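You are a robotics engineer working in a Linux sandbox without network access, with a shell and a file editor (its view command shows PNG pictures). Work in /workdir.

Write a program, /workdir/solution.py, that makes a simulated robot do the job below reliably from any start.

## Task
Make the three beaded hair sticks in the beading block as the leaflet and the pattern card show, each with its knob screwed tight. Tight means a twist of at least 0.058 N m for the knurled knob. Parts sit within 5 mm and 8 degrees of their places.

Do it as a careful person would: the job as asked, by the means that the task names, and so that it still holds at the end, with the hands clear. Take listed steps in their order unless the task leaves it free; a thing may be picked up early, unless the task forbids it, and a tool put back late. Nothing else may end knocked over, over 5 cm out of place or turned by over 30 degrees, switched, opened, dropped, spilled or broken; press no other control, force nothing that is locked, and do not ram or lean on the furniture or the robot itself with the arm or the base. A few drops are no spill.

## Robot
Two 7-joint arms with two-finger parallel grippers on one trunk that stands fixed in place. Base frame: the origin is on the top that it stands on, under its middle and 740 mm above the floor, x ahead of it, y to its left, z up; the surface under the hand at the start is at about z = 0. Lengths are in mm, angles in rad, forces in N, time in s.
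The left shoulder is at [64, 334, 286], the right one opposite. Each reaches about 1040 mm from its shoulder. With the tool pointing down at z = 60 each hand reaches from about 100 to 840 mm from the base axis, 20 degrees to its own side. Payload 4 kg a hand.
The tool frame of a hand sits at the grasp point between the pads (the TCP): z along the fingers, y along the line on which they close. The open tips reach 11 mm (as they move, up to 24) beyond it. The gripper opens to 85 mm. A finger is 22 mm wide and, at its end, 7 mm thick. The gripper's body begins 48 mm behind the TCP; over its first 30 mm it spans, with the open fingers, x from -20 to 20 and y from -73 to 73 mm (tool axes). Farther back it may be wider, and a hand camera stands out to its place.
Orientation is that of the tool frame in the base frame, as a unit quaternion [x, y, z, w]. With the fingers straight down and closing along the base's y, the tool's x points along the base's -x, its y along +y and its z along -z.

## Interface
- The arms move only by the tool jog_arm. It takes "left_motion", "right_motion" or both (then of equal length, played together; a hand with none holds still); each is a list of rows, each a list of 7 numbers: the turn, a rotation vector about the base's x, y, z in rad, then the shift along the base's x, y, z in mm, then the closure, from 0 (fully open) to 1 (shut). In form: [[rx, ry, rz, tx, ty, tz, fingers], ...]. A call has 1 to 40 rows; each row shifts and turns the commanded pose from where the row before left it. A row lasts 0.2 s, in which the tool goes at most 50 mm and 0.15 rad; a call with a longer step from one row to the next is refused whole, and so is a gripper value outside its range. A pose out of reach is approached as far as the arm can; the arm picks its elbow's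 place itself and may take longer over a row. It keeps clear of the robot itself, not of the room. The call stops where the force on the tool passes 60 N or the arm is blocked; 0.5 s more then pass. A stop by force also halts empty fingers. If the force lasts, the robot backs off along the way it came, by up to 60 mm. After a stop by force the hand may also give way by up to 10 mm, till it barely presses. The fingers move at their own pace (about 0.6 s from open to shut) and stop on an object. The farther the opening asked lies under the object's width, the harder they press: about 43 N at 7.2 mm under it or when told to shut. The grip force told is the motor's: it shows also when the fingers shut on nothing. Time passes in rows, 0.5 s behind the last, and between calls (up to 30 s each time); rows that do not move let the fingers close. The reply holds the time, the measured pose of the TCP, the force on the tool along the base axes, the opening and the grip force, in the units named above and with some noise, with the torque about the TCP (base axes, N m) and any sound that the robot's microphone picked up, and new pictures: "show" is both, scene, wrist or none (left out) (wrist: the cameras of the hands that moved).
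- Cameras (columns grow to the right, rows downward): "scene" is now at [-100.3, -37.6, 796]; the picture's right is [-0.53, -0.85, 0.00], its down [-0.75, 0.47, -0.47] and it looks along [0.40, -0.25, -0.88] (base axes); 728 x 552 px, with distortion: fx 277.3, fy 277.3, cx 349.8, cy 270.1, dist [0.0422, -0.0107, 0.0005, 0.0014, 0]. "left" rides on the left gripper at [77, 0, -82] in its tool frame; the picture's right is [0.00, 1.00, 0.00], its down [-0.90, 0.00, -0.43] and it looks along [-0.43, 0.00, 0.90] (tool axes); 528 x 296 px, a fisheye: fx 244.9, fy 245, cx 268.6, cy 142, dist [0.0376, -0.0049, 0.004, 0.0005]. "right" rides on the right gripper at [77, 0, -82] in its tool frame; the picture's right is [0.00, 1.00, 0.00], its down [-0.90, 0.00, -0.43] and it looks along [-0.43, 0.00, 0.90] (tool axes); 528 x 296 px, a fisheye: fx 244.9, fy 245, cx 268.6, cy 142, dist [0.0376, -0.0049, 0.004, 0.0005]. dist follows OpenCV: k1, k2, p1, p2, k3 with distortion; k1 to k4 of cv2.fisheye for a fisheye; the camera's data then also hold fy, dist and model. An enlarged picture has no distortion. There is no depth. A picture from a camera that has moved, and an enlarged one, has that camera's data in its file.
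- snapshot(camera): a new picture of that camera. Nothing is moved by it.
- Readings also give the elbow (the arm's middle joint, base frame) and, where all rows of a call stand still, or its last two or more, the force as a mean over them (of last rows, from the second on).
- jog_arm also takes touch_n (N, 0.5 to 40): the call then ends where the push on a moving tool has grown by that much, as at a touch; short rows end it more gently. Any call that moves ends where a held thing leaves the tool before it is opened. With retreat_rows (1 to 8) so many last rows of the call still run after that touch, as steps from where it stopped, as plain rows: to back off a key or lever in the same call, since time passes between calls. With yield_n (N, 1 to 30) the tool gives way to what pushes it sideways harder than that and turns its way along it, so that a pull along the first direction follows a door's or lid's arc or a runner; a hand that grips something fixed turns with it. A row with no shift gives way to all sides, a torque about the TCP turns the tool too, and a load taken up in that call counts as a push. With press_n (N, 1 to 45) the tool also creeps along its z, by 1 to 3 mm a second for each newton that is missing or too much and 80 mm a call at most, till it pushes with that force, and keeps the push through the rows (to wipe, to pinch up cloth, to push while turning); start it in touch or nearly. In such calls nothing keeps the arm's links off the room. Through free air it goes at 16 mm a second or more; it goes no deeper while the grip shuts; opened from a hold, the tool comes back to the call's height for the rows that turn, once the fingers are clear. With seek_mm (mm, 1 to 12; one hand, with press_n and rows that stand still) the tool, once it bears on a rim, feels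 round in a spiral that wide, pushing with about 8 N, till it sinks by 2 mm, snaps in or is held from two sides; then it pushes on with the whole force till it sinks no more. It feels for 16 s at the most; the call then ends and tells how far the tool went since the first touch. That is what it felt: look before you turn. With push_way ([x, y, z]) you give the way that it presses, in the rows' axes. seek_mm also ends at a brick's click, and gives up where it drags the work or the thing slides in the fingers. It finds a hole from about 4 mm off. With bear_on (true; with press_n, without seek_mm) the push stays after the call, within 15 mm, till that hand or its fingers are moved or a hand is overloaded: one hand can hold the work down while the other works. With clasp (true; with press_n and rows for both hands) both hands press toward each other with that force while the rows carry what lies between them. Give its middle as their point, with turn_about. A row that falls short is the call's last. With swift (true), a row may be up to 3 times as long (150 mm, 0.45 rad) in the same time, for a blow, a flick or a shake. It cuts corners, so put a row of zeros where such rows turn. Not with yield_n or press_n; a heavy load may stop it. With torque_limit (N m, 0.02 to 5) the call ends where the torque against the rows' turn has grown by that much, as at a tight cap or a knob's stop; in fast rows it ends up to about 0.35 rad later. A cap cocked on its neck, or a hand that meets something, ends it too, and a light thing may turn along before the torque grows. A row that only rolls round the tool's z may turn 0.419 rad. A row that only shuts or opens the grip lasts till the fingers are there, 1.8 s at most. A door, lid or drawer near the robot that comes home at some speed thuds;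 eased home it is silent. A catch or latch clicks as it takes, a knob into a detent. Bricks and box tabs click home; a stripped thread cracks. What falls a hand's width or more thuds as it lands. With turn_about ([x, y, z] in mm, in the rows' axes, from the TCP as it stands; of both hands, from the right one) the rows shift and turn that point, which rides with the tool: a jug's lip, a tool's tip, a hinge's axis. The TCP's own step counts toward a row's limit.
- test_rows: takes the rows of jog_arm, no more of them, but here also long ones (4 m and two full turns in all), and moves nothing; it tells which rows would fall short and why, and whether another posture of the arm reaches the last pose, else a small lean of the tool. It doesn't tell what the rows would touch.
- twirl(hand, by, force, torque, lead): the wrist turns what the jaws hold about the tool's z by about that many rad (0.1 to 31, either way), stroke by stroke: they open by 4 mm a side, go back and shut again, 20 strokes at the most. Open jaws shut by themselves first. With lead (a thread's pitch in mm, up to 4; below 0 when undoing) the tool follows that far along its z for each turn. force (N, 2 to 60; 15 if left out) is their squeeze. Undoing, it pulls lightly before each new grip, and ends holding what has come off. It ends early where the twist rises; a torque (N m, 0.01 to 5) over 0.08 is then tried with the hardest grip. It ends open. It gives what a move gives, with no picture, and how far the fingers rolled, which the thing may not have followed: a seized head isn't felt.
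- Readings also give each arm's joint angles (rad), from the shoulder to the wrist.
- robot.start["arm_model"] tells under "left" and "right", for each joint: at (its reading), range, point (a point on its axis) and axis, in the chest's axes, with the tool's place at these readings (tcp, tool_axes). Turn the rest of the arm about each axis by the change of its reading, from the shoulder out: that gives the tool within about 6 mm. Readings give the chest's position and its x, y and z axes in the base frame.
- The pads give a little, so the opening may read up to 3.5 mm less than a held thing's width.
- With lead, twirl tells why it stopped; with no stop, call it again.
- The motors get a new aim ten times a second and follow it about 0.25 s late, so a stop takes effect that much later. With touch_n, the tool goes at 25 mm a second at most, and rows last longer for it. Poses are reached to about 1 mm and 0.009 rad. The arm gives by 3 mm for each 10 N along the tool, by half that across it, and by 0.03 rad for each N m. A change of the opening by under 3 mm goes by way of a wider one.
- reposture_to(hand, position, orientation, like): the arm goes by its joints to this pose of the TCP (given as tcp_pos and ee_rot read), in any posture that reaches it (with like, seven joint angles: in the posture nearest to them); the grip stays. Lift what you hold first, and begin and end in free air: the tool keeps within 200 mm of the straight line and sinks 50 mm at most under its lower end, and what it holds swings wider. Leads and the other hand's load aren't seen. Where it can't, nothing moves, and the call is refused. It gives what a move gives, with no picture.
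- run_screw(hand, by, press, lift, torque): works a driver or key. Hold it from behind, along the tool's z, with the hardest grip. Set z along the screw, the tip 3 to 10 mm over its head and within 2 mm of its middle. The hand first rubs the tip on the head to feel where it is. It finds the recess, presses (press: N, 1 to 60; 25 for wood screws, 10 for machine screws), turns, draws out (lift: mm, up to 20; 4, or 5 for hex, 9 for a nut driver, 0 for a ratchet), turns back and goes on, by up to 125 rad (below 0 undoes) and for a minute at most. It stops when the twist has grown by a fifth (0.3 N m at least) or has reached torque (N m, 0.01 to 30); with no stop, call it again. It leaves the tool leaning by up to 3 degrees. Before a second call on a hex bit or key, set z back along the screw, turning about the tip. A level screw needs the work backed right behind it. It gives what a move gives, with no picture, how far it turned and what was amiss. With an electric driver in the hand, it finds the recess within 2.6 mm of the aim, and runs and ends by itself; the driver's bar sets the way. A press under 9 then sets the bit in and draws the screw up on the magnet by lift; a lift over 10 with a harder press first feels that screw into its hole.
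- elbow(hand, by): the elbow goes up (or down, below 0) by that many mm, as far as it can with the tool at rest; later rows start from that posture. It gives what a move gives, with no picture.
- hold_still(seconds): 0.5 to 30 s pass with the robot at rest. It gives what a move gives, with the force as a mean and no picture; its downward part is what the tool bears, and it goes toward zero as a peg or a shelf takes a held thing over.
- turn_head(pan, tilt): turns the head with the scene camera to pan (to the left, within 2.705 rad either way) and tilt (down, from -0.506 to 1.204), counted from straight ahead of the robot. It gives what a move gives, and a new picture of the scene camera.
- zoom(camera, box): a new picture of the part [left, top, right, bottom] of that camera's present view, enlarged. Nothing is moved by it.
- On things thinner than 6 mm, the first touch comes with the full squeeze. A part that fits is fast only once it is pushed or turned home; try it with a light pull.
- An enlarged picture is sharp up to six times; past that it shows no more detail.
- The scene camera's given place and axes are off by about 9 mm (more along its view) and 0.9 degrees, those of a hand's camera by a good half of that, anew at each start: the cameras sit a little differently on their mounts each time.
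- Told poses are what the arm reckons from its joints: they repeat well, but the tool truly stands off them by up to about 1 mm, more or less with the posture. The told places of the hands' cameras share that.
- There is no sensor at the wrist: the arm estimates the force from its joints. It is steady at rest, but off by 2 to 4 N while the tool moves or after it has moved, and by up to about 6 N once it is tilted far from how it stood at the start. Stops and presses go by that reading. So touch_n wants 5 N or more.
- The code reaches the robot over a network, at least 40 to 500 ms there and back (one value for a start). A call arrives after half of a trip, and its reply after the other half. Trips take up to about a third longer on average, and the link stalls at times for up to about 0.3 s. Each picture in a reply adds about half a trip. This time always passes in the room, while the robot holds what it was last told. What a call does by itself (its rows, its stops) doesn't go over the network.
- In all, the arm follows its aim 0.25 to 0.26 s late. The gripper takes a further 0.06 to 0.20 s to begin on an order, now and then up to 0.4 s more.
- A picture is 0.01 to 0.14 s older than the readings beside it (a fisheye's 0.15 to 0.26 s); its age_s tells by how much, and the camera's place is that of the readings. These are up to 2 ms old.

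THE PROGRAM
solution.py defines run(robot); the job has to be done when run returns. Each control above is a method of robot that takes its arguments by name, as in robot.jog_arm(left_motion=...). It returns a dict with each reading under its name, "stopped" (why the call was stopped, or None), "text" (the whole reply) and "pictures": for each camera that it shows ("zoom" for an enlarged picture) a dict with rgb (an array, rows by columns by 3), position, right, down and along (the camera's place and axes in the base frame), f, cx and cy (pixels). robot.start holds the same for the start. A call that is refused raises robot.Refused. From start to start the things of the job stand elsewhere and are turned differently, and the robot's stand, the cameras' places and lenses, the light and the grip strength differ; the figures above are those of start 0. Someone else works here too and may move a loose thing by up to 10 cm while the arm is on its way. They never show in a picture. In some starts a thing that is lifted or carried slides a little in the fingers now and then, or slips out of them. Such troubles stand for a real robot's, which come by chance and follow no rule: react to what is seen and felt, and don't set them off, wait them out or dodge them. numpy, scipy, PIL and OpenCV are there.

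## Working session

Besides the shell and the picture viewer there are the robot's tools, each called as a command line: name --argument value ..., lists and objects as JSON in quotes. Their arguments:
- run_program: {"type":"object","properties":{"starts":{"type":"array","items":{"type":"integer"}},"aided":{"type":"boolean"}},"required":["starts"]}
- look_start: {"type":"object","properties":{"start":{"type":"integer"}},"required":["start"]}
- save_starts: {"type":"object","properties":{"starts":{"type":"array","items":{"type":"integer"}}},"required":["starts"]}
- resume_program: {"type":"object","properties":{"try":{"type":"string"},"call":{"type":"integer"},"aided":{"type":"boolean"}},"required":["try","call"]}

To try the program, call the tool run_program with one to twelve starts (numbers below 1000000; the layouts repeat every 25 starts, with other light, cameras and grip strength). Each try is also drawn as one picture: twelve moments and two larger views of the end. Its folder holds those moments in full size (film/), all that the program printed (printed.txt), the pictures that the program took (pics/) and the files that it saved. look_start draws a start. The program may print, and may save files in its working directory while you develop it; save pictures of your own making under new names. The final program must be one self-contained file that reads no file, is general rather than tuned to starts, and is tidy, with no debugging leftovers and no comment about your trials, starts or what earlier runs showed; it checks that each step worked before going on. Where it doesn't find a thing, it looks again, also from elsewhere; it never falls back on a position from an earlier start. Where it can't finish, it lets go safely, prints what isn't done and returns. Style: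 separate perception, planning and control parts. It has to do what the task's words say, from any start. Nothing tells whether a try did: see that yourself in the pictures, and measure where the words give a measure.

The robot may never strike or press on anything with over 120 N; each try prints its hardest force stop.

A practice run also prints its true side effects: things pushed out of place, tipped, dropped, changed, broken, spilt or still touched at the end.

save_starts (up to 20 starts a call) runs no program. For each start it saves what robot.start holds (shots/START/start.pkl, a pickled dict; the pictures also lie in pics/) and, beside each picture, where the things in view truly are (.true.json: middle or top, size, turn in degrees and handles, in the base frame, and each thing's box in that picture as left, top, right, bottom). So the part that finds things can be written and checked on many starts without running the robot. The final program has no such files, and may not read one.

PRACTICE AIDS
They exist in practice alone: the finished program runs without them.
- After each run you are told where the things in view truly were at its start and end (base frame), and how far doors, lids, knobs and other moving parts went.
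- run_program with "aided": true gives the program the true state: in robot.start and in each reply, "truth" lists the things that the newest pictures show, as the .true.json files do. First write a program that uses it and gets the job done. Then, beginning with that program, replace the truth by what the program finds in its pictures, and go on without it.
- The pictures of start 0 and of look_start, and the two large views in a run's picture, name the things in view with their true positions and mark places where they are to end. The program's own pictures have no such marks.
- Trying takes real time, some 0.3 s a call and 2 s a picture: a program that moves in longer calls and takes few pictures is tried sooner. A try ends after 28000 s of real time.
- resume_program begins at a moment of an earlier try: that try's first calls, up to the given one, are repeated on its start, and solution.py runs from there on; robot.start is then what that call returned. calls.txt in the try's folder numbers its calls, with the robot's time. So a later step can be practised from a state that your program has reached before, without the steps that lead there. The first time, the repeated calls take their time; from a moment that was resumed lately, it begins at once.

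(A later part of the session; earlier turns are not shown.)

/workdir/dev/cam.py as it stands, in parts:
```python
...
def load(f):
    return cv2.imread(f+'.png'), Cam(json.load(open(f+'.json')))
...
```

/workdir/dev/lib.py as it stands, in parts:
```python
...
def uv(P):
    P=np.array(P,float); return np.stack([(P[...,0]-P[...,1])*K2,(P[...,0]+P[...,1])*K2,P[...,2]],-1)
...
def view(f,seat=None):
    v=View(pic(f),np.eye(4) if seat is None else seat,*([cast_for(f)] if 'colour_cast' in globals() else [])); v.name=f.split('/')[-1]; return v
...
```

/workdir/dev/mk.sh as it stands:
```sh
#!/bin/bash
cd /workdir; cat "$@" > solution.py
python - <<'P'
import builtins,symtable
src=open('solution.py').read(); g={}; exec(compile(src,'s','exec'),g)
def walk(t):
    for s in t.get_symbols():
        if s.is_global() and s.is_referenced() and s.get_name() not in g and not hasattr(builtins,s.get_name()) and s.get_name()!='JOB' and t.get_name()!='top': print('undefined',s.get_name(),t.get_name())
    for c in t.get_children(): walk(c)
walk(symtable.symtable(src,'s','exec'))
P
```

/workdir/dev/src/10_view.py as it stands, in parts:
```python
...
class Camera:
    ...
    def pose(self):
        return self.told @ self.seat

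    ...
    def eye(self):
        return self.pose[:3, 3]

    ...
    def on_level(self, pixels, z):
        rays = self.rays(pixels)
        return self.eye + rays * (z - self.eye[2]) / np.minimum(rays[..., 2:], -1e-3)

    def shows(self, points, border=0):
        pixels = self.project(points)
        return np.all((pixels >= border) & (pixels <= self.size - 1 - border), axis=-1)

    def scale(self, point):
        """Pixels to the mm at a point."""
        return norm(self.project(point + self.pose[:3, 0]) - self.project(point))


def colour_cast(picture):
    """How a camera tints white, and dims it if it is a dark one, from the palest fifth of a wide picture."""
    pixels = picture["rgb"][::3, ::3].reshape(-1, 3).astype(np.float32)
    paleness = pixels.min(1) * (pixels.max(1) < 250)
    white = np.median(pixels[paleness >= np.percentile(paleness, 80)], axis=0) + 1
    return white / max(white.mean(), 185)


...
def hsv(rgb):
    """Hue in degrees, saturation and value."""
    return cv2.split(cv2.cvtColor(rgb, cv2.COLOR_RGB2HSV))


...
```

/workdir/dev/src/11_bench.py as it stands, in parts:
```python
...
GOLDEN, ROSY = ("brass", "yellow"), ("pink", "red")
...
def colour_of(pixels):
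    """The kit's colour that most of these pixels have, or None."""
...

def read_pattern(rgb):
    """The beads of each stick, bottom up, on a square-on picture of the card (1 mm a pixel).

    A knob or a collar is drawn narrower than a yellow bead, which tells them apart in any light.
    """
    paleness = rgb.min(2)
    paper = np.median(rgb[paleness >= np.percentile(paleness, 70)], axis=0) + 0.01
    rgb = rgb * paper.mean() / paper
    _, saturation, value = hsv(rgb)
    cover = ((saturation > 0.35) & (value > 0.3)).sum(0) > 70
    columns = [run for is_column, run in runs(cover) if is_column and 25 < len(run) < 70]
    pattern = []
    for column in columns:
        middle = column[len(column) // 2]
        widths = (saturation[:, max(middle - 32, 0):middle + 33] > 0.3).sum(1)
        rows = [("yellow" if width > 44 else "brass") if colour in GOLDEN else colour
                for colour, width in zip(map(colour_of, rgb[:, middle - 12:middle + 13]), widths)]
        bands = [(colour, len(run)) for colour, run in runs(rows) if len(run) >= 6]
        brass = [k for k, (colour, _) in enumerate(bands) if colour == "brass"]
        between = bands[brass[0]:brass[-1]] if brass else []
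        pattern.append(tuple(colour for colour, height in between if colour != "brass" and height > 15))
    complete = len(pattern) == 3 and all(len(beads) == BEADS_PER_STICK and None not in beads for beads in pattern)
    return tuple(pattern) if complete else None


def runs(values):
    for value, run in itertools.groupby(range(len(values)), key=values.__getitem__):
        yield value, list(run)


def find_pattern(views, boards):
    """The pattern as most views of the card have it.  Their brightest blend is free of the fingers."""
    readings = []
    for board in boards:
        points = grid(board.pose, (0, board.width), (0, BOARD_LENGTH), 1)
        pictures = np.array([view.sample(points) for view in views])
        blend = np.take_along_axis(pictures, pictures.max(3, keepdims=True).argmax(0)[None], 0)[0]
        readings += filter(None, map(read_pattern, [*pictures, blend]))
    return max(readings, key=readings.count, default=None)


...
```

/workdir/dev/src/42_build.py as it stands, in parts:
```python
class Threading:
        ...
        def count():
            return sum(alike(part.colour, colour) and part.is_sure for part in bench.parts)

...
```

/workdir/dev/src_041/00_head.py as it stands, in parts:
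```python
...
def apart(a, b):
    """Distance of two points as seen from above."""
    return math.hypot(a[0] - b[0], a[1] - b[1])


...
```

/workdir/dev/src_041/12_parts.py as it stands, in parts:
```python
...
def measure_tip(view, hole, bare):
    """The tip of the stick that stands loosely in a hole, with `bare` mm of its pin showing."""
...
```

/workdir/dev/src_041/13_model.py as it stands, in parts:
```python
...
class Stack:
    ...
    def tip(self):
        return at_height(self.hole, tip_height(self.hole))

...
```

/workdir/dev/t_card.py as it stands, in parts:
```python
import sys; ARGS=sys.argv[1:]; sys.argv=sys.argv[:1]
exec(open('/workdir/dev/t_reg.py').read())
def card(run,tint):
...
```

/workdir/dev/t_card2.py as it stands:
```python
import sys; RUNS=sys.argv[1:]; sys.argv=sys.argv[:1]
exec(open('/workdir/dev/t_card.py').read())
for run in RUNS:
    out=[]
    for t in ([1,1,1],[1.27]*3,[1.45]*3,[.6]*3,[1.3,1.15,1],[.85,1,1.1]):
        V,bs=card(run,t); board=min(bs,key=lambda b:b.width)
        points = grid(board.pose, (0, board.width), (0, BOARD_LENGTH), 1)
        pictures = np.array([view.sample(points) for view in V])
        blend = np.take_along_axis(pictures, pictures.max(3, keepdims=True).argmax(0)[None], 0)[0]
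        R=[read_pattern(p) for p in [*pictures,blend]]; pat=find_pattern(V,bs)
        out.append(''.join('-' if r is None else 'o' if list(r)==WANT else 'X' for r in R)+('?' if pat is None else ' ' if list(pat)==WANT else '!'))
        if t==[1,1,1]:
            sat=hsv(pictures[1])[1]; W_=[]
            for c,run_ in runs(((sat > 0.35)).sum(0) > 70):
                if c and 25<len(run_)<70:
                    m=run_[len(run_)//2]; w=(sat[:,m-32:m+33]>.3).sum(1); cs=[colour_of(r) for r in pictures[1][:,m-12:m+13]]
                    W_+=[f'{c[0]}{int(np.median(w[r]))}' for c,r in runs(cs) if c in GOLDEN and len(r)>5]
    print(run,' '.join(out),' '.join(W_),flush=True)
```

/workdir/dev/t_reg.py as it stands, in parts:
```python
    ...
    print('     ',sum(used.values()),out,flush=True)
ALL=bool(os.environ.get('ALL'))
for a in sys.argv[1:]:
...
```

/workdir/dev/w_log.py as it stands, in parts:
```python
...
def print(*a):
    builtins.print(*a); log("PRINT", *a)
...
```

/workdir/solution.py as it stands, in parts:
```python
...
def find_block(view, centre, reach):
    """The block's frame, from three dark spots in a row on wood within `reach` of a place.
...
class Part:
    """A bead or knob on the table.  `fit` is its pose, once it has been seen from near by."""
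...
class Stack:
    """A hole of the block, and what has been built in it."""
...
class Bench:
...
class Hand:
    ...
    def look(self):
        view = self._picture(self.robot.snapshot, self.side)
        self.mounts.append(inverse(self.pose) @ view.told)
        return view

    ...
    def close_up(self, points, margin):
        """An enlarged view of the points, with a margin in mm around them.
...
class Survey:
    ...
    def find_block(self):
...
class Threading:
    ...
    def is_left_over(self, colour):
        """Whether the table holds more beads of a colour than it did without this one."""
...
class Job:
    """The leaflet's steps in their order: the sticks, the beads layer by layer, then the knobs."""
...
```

View /workdir/dev/m.png

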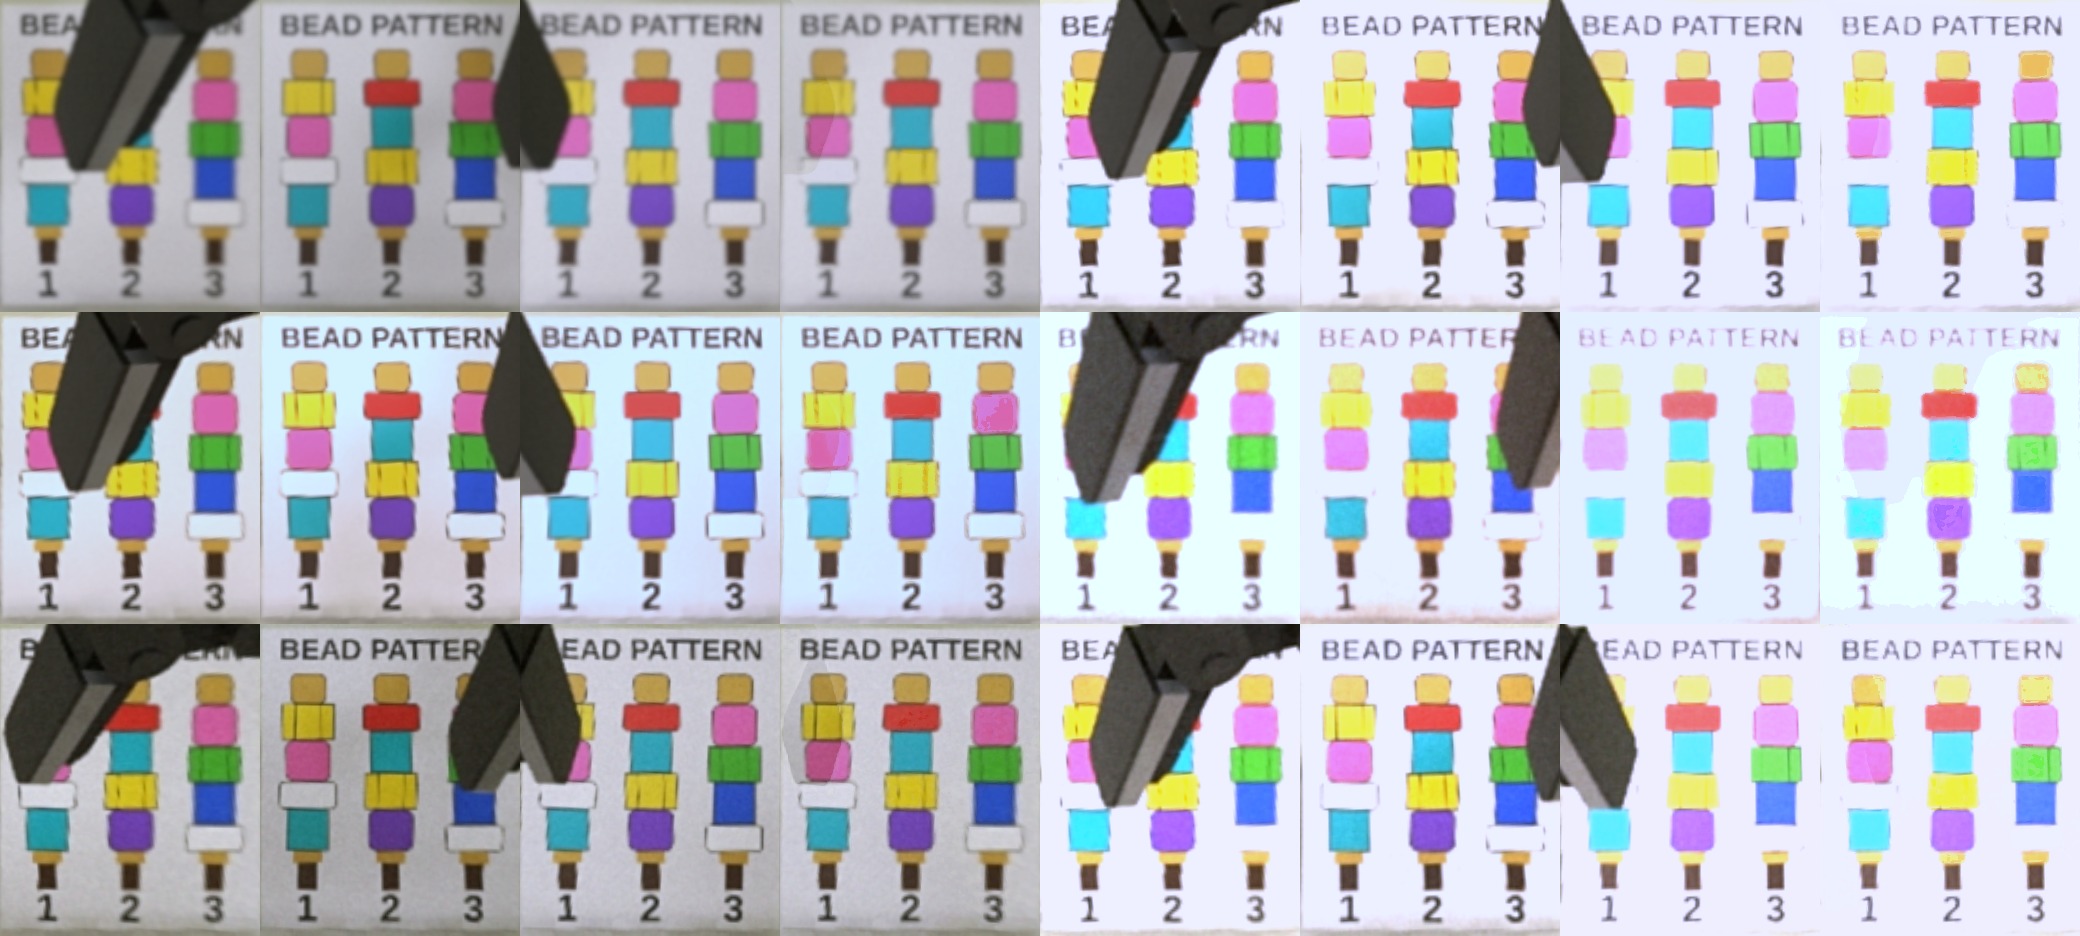

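```bash
cd /workdir; python - <<'P'
p='dev/src/11_bench.py'; s=open(p).read()
a=s.index('def read_pattern(rgb):'); b=s.index('        bands = [(colour, len(run))')
s=s[:a]+'''def drawn_colour(row):
    """What a row of pixels across a stick on the card shows; None where a finger is in front of it.

    A knob or a collar is drawn narrower than a yellow bead, which tells them apart in any light.
    """
    _, saturation, value = hsv(row[None])
    if np.sum((value < 0.42) & (saturation < 0.5)) > 14:
        return None
    colour = colour_of(row[len(row) // 2 - 12:][:25])
    if colour in GOLDEN:
        return "yellow" if np.sum(saturation > 0.3) > 44 else "brass"
    return colour


def read_pattern(rgb):
    """The beads of each stick, bottom up, on a square-on picture of the card (1 mm a pixel)."""
    paleness = rgb.min(2)
    rgb = rgb / (np.median(rgb[paleness >= np.percentile(paleness, 70)], axis=0) + 0.01)
    _, saturation, value = hsv(rgb)
    cover = ((saturation > 0.35) & (value > 0.4)).sum(0) > 70
    columns = [run for is_column, run in runs(cover) if is_column and 25 < len(run) < 70]
    pattern = []
    for column in columns:
        middle = column[len(column) // 2]
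        rows = [drawn_colour(row) for row in rgb[:, max(middle - 32, 0):middle + 33]]
'''+s[b:]
assert s.count('[*pictures, blend]')==1
s=s.replace('[*pictures, blend]','[blend, *pictures]')
open(p,'w').write(s)
P
(python dev/t_card2.py 041_start{50,52,57,59,89,13} 037_start{18,19,26,27} 021_start{0,1,2,3} 022_start{4,5} > /tmp/a.txt 2>&1 &
python dev/t_card2.py 041_start{15,20,21,22,23,24} 037_start{29,35,42,64} 022_start{6,7,8,9,10,11} 2>&1 | cut -c1-60; wait; cut -c1-60 /tmp/a.txt)
```

```text
041_start15 -o-o  -o-o  -o-o  -o-o  -o-o  -o-o  b24 y51 b33 
041_start20 -o-o  -o-o  -o--  -o-o  -o-o  -o-o  b23 y51 b32 
041_start21 ---o  ---o  ---o  ---o  ---o  ---o  b24 y51 b32 
041_start22 -o-o  -o-o  -o-o  -o-o  -o-o  -o-o  b27 y51 b34 
041_start23 ---o  ---o  ---o  ---o  ---o  ---o  b10 b25 y52 
041_start24 -o-o  -o-o  -o-o  -o-o  -o-o  -o-o  b27 y52 b33 
037_start29 -o-o  -o-o  -o-o  -o-o  -o-o  -o-o  b15 y52 b35 
037_start35 -o-o  -o-o  -o-o  -o-o  -o-o  -o-o  b26 y51 b33 
037_start42 -o-o  -o-o  -o-o  -o-o  -o-o  -o-o  b15 y53 b34 
037_start64 -o-o  -o-o  -o-o  -o-o  -o-o  -o-o  b23 y51 b33 
022_start6 -o-o  -o-o  -o-o  -o-o  -o-o  -o-o  b22 y51 b32 b
022_start7 ---o  ----? -o--  ---o  ---o  ---o  b25 y51 b33 b
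022_start8 ---o  -o-o  -o-o  ---o  ---o  ---o  b11 b15 y51 b
022_start9 -o-o  -o-o  -o-o  -o-o  -o-o  -o-o  b24 y51 b33 b
022_start10 -o-o  -o-o  -o-o  -o-o  -o-o  -o-o  b26 y52 b33 
022_start11 -o-o  -o-o  -o-o  -o-o  -o-o  -o-o  b13 b17 y52 
041_start50 -o-o  -o-o  -o-o  -o-o  -o-o  -o-o  b16 b26 y53 
041_start52 --oo  --oo  ----? --oo  --oo  --oo  b21 y52 b33 
041_start57 ---o  ---o  ---o  ---o  ---o  ---o  b12 b25 y52 
041_start59 -o-o  -o-o  -o-o  -o-o  -o-o  -o-o  b26 y52 b34 
041_start89 -o-o  -o-o  -o-o  -o-o  -o-o  -o-o  b26 y52 b33 
041_start13 -o-o  -o-o  -o-o  -o-o  -o-o  -o-o  b16 y53 b35 
037_start18 -o-o  -o-o  -o-o  -o-o  -o-o  -o-o  b25 y51 b34 
037_start19 ---o  ---o  ----? ---o  ---o  ---o  b12 b22 y52 
037_start26 ---o  ---o  ---o  ---o  ---o  ---o  b16 y53 b35 
037_start27 ---o  ---o  ---o  ---o  ---o  ---o  b12 b26 y51 
021_start0 -o-o  -o-o  -o-o  -o-o  -o-o  -o-o  b13 b25 y52 b
021_start1 ---o  ---o  ---o  ---o  ----? ---o  b21 y52 b35 b
021_start2 ---o  ---o  ---o  ---o  ---o  ---o  b25 y52 b34 b
021_start3 ---o  ---o  ---o  ---o  ---o  ---o  b12 b10 b26 y
022_start4 -o-o  -o-o  -o-o  -o-o  -o-o  -o-o  b15 b26 y52 b
022_start5 -o-o  -o-o  -o-o  -o-o  -o-o  -o-o  b13 y51 b34 b
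```

```bash
cd /workdir; python - <<'P'
p='dev/src/11_bench.py'; s=open(p).read()
s=s.replace('[blend, *pictures]','[blend, np.median(pictures, axis=0), *pictures]'); open(p,'w').write(s)
s=open('dev/t_reg.py').read()
s=s.replace("ALL=bool(","""    print('      sticks',[uv(k.pose[:3,3]).round().tolist() for k in b.sticks],'extra',[(p.colour,uv(p.place)[:2].round().tolist(),p.votes) for p in b.parts if p.is_sure and p.votes<4],flush=True)
    if ALL:
        res=''
        for f in F:
            if int(f.split('/')[-1].split('_')[0])<200: continue
            v=view(f,S['seats']['right'])
            for h in b.stacks:
                if 25<v.eye[2]-h.tip[2]<175 and v.shows(h.tip,20) and v.size[0]/v.scale(h.tip)<110 and apart(v.on_level(v.size/2,h.tip[2]+15),h.tip)<30:
                    res+='o' if measure_tip(v,h.hole,10) is not None else '-'
        print('      tips',res,flush=True)
ALL=bool(""")
open('dev/t_reg.py','w').write(s)
P
B=1.27:1.27:1.27; D=.6:.6:.6
(python dev/t_card2.py 022_start7 037_start19 021_start1 | cut -c1-50;  ALL=1 python dev/t_reg.py 24 24:$B 24:$D 52) > /tmp/a.txt 2>&1 &
ALL=1 python dev/t_reg.py 57 57:$B 57:$D 50:$B; wait; cat /tmp/a.txt
```

```text
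041_start57 [1, 1, 1] [429.4 -39. ] pattern True sticks 3 missing {} extra {}
      15 ['white>white 0.53', 'white>white 0.52', 'pink>None 0.00 548']
      sticks [[190.0, -31.0, 20.0], [182.0, -132.0, 7.0], [184.0, -82.0, 10.0]] extra []
      tips oooooooo--ooooooooooooooo----o----o----
041_start57 [1.27, 1.27, 1.27] [429.4 -39. ] pattern True sticks 3 missing {} extra {'red': 1}
      15 ['white>white 0.53', 'white>white 0.52', 'pink>None 0.00 548']
      sticks [[190.0, -31.0, 20.0], [184.0, -131.0, 9.0], [182.0, -82.0, 9.0]] extra [('brass', [693.0, -230.0], 3), ('red', [585.0, -323.0], 1)]
      tips oooooooo--ooooooooooooooo----o----o----
041_start57 [0.6, 0.6, 0.6] [429.4 -39. ] pattern True sticks 3 missing {} extra {}
      15 ['white>white 0.53', 'white>white 0.51', 'pink>None 0.00 548']
      sticks [[190.0, -31.0, 20.0], [183.0, -132.0, 8.0], [185.0, -81.0, 11.0]] extra []
      tips oooooooo--ooooooooooooooo----o----o----
041_start50 [1.27, 1.27, 1.27] [430.  -40.5] pattern True sticks 3 missing {} extra {'brass': 1}
      14 ['white>white 0.58', 'white>white 0.54']
      sticks [[191.0, -32.0, 19.0], [191.0, -128.0, 20.0], [190.0, -81.0, 17.0]] extra [('brass', [748.0, -340.0], 1)]
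      tips oooooooo-oooo----o--o-o----
022_start7 ---o  ----  -o--  ---o  ---o  ---o  b25
037_start19 ---o  ---o  ----? ---o  ---o  ---o  b1
021_start1 ---o  ---o  ---o  ---o  ----? ---o  b21
041_start24 [1, 1, 1] [429.9 -39.7] pattern True sticks 3 missing {} extra {}
      14 ['white>white 0.52', 'white>white 0.53']
      sticks [[183.0, -133.0, 7.0], [191.0, -31.0, 20.0], [191.0, -79.0, 20.0]] extra []
      tips ooooooo--oooo----o------o----
041_start24 [1.27, 1.27, 1.27] [429.9 -39.7] pattern True sticks 4 missing {} extra {}
      14 ['white>white 0.53', 'white>white 0.53']
      sticks [[191.0, -79.0, 20.0], [191.0, -31.0, 20.0], [182.0, -133.0, 6.0], [744.0, -302.0, 7.0]] extra []
      tips ooooooo--oooo----o------o----
041_start24 [0.6, 0.6, 0.6] [429.9 -39.7] pattern True sticks 3 missing {} extra {}
      14 ['white>white 0.52', 'white>white 0.52']
      sticks [[183.0, -133.0, 7.0], [191.0, -31.0, 20.0], [191.0, -79.0, 20.0]] extra []
      tips ooooooo--oooo----o------o----
041_start52 [1, 1, 1] [429.7 -40.8] pattern True sticks 3 missing {} extra {}
      3 ['white>white 0.55', 'white>white 0.51']
      sticks [[191.0, -128.0, 20.0], [191.0, -80.0, 20.0], [190.0, -32.0, 20.0]] extra [('brass', [518.0, 149.0], 1)]
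      tips oooooooo
```

```bash
cd /workdir; dev/mk.sh dev/src/*.py; awk 'length>120' solution.py | wc -l; diff dev/final_041.py solution.py; cat > dev/t_unit.py <<'P'
exec(open('/workdir/dev/lib.py').read())
import types
st=pickle.load(open('/workdir/shots/305/start.pkl','rb'))
class R:
    start=st; Refused=KeyError
    def hold_still(s,seconds): return st|{'stopped':None}
    def snapshot(s,camera): return {'pictures':{camera:st['pictures'][camera]}}
    def zoom(s,camera,box): return {'pictures':{'zoom':st['pictures'][camera]}}
job=Job(R()); h=job.station.right
v=h.look(); z=h.close_up((400,-500,0),20); print(v.rgb.dtype,z.rgb.dtype,h.casts,hsv(v.rgb)[0].shape,uv(job.survey.find_block()[:3,3]))
b=job.station.bench=Bench(np.eye(4),[Stack(np.zeros(3),w,True,1) for w in [('teal','white','pink','yellow'),('purple','yellow','teal','red'),('white','blue','green','pink')]])
for known,found in((0,1),(1,1),(1,2),(0,2)):
    b.parts=[Part('white',np.zeros(3),5)]*known
    job.survey.search_parts=lambda: setattr(b,'parts',[Part('white',np.zeros(3),5)]*found)
    print(known,found,job.threading.is_left_over('white'))
print(read_pattern(np.zeros((312,260,3),np.float32)), colour_cast({'rgb':np.full((30,30,3),255,np.uint8)}))
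P
python dev/t_unit.py; md5sum solution.py; rm -rf dev/src_042; cp -r dev/src dev/src_042; cp solution.py dev/final_042.py
```

```text
0
289a290,297
> def colour_cast(picture):
>     """How a camera tints white, and dims it if it is a dark one, from the palest fifth of a wide picture."""
>     pixels = picture["rgb"][::3, ::3].reshape(-1, 3).astype(np.float32)
>     paleness = pixels.min(1) * (pixels.max(1) < 250)
>     white = np.median(pixels[paleness >= np.percentile(paleness, 80)], axis=0) + 1
>     return white / max(white.mean(), 185)
> 
> 
291c299
<     """A picture, freed of its colour cast."""
---
>     """A picture, freed first of its camera's colour cast and then of the tint of the light at that place."""
293c301
<     def __init__(self, picture, seat):
---
>     def __init__(self, picture, seat, cast):
295c303
<         rgb = picture["rgb"].astype(np.float32) / 255
---
>         rgb = picture["rgb"].astype(np.float32) / 255 / cast
628a637
> OVERLIT_PINK = "pink", 312
631c640
< FAMILIES = {GOLDEN: (46, 11), ROSY: (349, 32), ("green",): (106, 16), ("teal",): (183, 18),
---
> FAMILIES = {GOLDEN: (46, 11), ROSY: (341, 40), ("green",): (106, 16), ("teal",): (183, 18),
642c651
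<     return min(HUES, key=lambda name: abs(wrap(hue - HUES[name], 360)))
---
>     return min([*HUES.items(), OVERLIT_PINK], key=lambda entry: abs(wrap(hue - entry[1], 360)))[0]
653a663,676
> def drawn_colour(row):
>     """What a row of pixels across a stick on the card shows; None where a finger is in front of it.
> 
>     A knob or a collar is drawn narrower than a yellow bead, which tells them apart in any light.
>     """
>     _, saturation, value = hsv(row[None])
>     if np.sum((value < 0.42) & (saturation < 0.5)) > 14:
>         return None
>     colour = colour_of(row[len(row) // 2 - 12:][:25])
>     if colour in GOLDEN:
>         return "yellow" if np.sum(saturation > 0.3) > 44 else "brass"
>     return colour
> 
> 
655a679,680
>     paleness = rgb.min(2)
>     rgb = rgb / (np.median(rgb[paleness >= np.percentile(paleness, 70)], axis=0) + 0.01)
657c682
<     cover = ((saturation > 0.35) & (value > 0.3)).sum(0) > 70
---
>     cover = ((saturation > 0.35) & (value > 0.4)).sum(0) > 70
662c687
<         rows = [colour_of(row) for row in rgb[:, middle - 12:middle + 13]]
---
>         rows = [drawn_colour(row) for row in rgb[:, max(middle - 32, 0):middle + 33]]
683c708
<         readings += filter(None, map(read_pattern, [*pictures, blend]))
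---
>         readings += filter(None, map(read_pattern, [blend, np.median(pictures, axis=0), *pictures]))
1707a1733
>         self.casts = [colour_cast(self.lens)]
1856c1882,1885
<         return View(control(camera=self.side, **arguments)["pictures"][name], self.seat)
---
>         picture = control(camera=self.side, **arguments)["pictures"][name]
>         if name != "zoom":
>             self.casts.append(colour_cast(picture))
>         return View(picture, self.seat, np.median(self.casts, axis=0))
2038c2067
<             if (block := find_block(View(picture, np.eye(4)), ahead, 650)) is not None:
---
>             if (block := find_block(View(picture, np.eye(4), colour_cast(picture)), ahead, 650)) is not None:
2489c2518
<         """Whether the table holds more beads of a colour than it did without this one."""
---
>         """Whether the table holds more parts of such a colour than are known of, and than are still needed."""
2491c2520
<             return sum(part.colour == colour and part.is_sure for part in self.station.bench.parts)
---
>             return sum(alike(part.colour, colour) and part.is_sure for part in bench.parts)
2493c2522,2524
<         before = count()
---
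>         bench = self.station.bench
>         needed = [other for stack in bench.stacks for other in (*stack.wanted[stack.beads:], "brass")]
>         expected = max(count(), sum(alike(other, colour) for other in needed))
2495c2526
<         return count() > before
---
>         return count() > expected
float32 float32 [array([1.07, 1.04, 0.89], dtype=float32), array([1.07, 1.04, 0.89], dtype=float32)] (296, 528) [428.15 -33.59   0.  ]
0 1 False
1 1 False
1 2 True
0 2 True
None [1. 1. 1.]
a4789f5c9beae9885712f8267e1c3d9f  solution.py
```

```bash
cd /workdir; md5sum solution.py dev/final_042.py dev/final_041.py; wc -l solution.py; python -c "import ast;ast.parse(open('solution.py').read());print('ok')"; ls
```

```text
a4789f5c9beae9885712f8267e1c3d9f  solution.py
a4789f5c9beae9885712f8267e1c3d9f  dev/final_042.py
903bcc208d85522c82dc381d5543d60b  dev/final_041.py
2746 solution.py
ok
dev
pics
runs
shots
solution.py
start0
```

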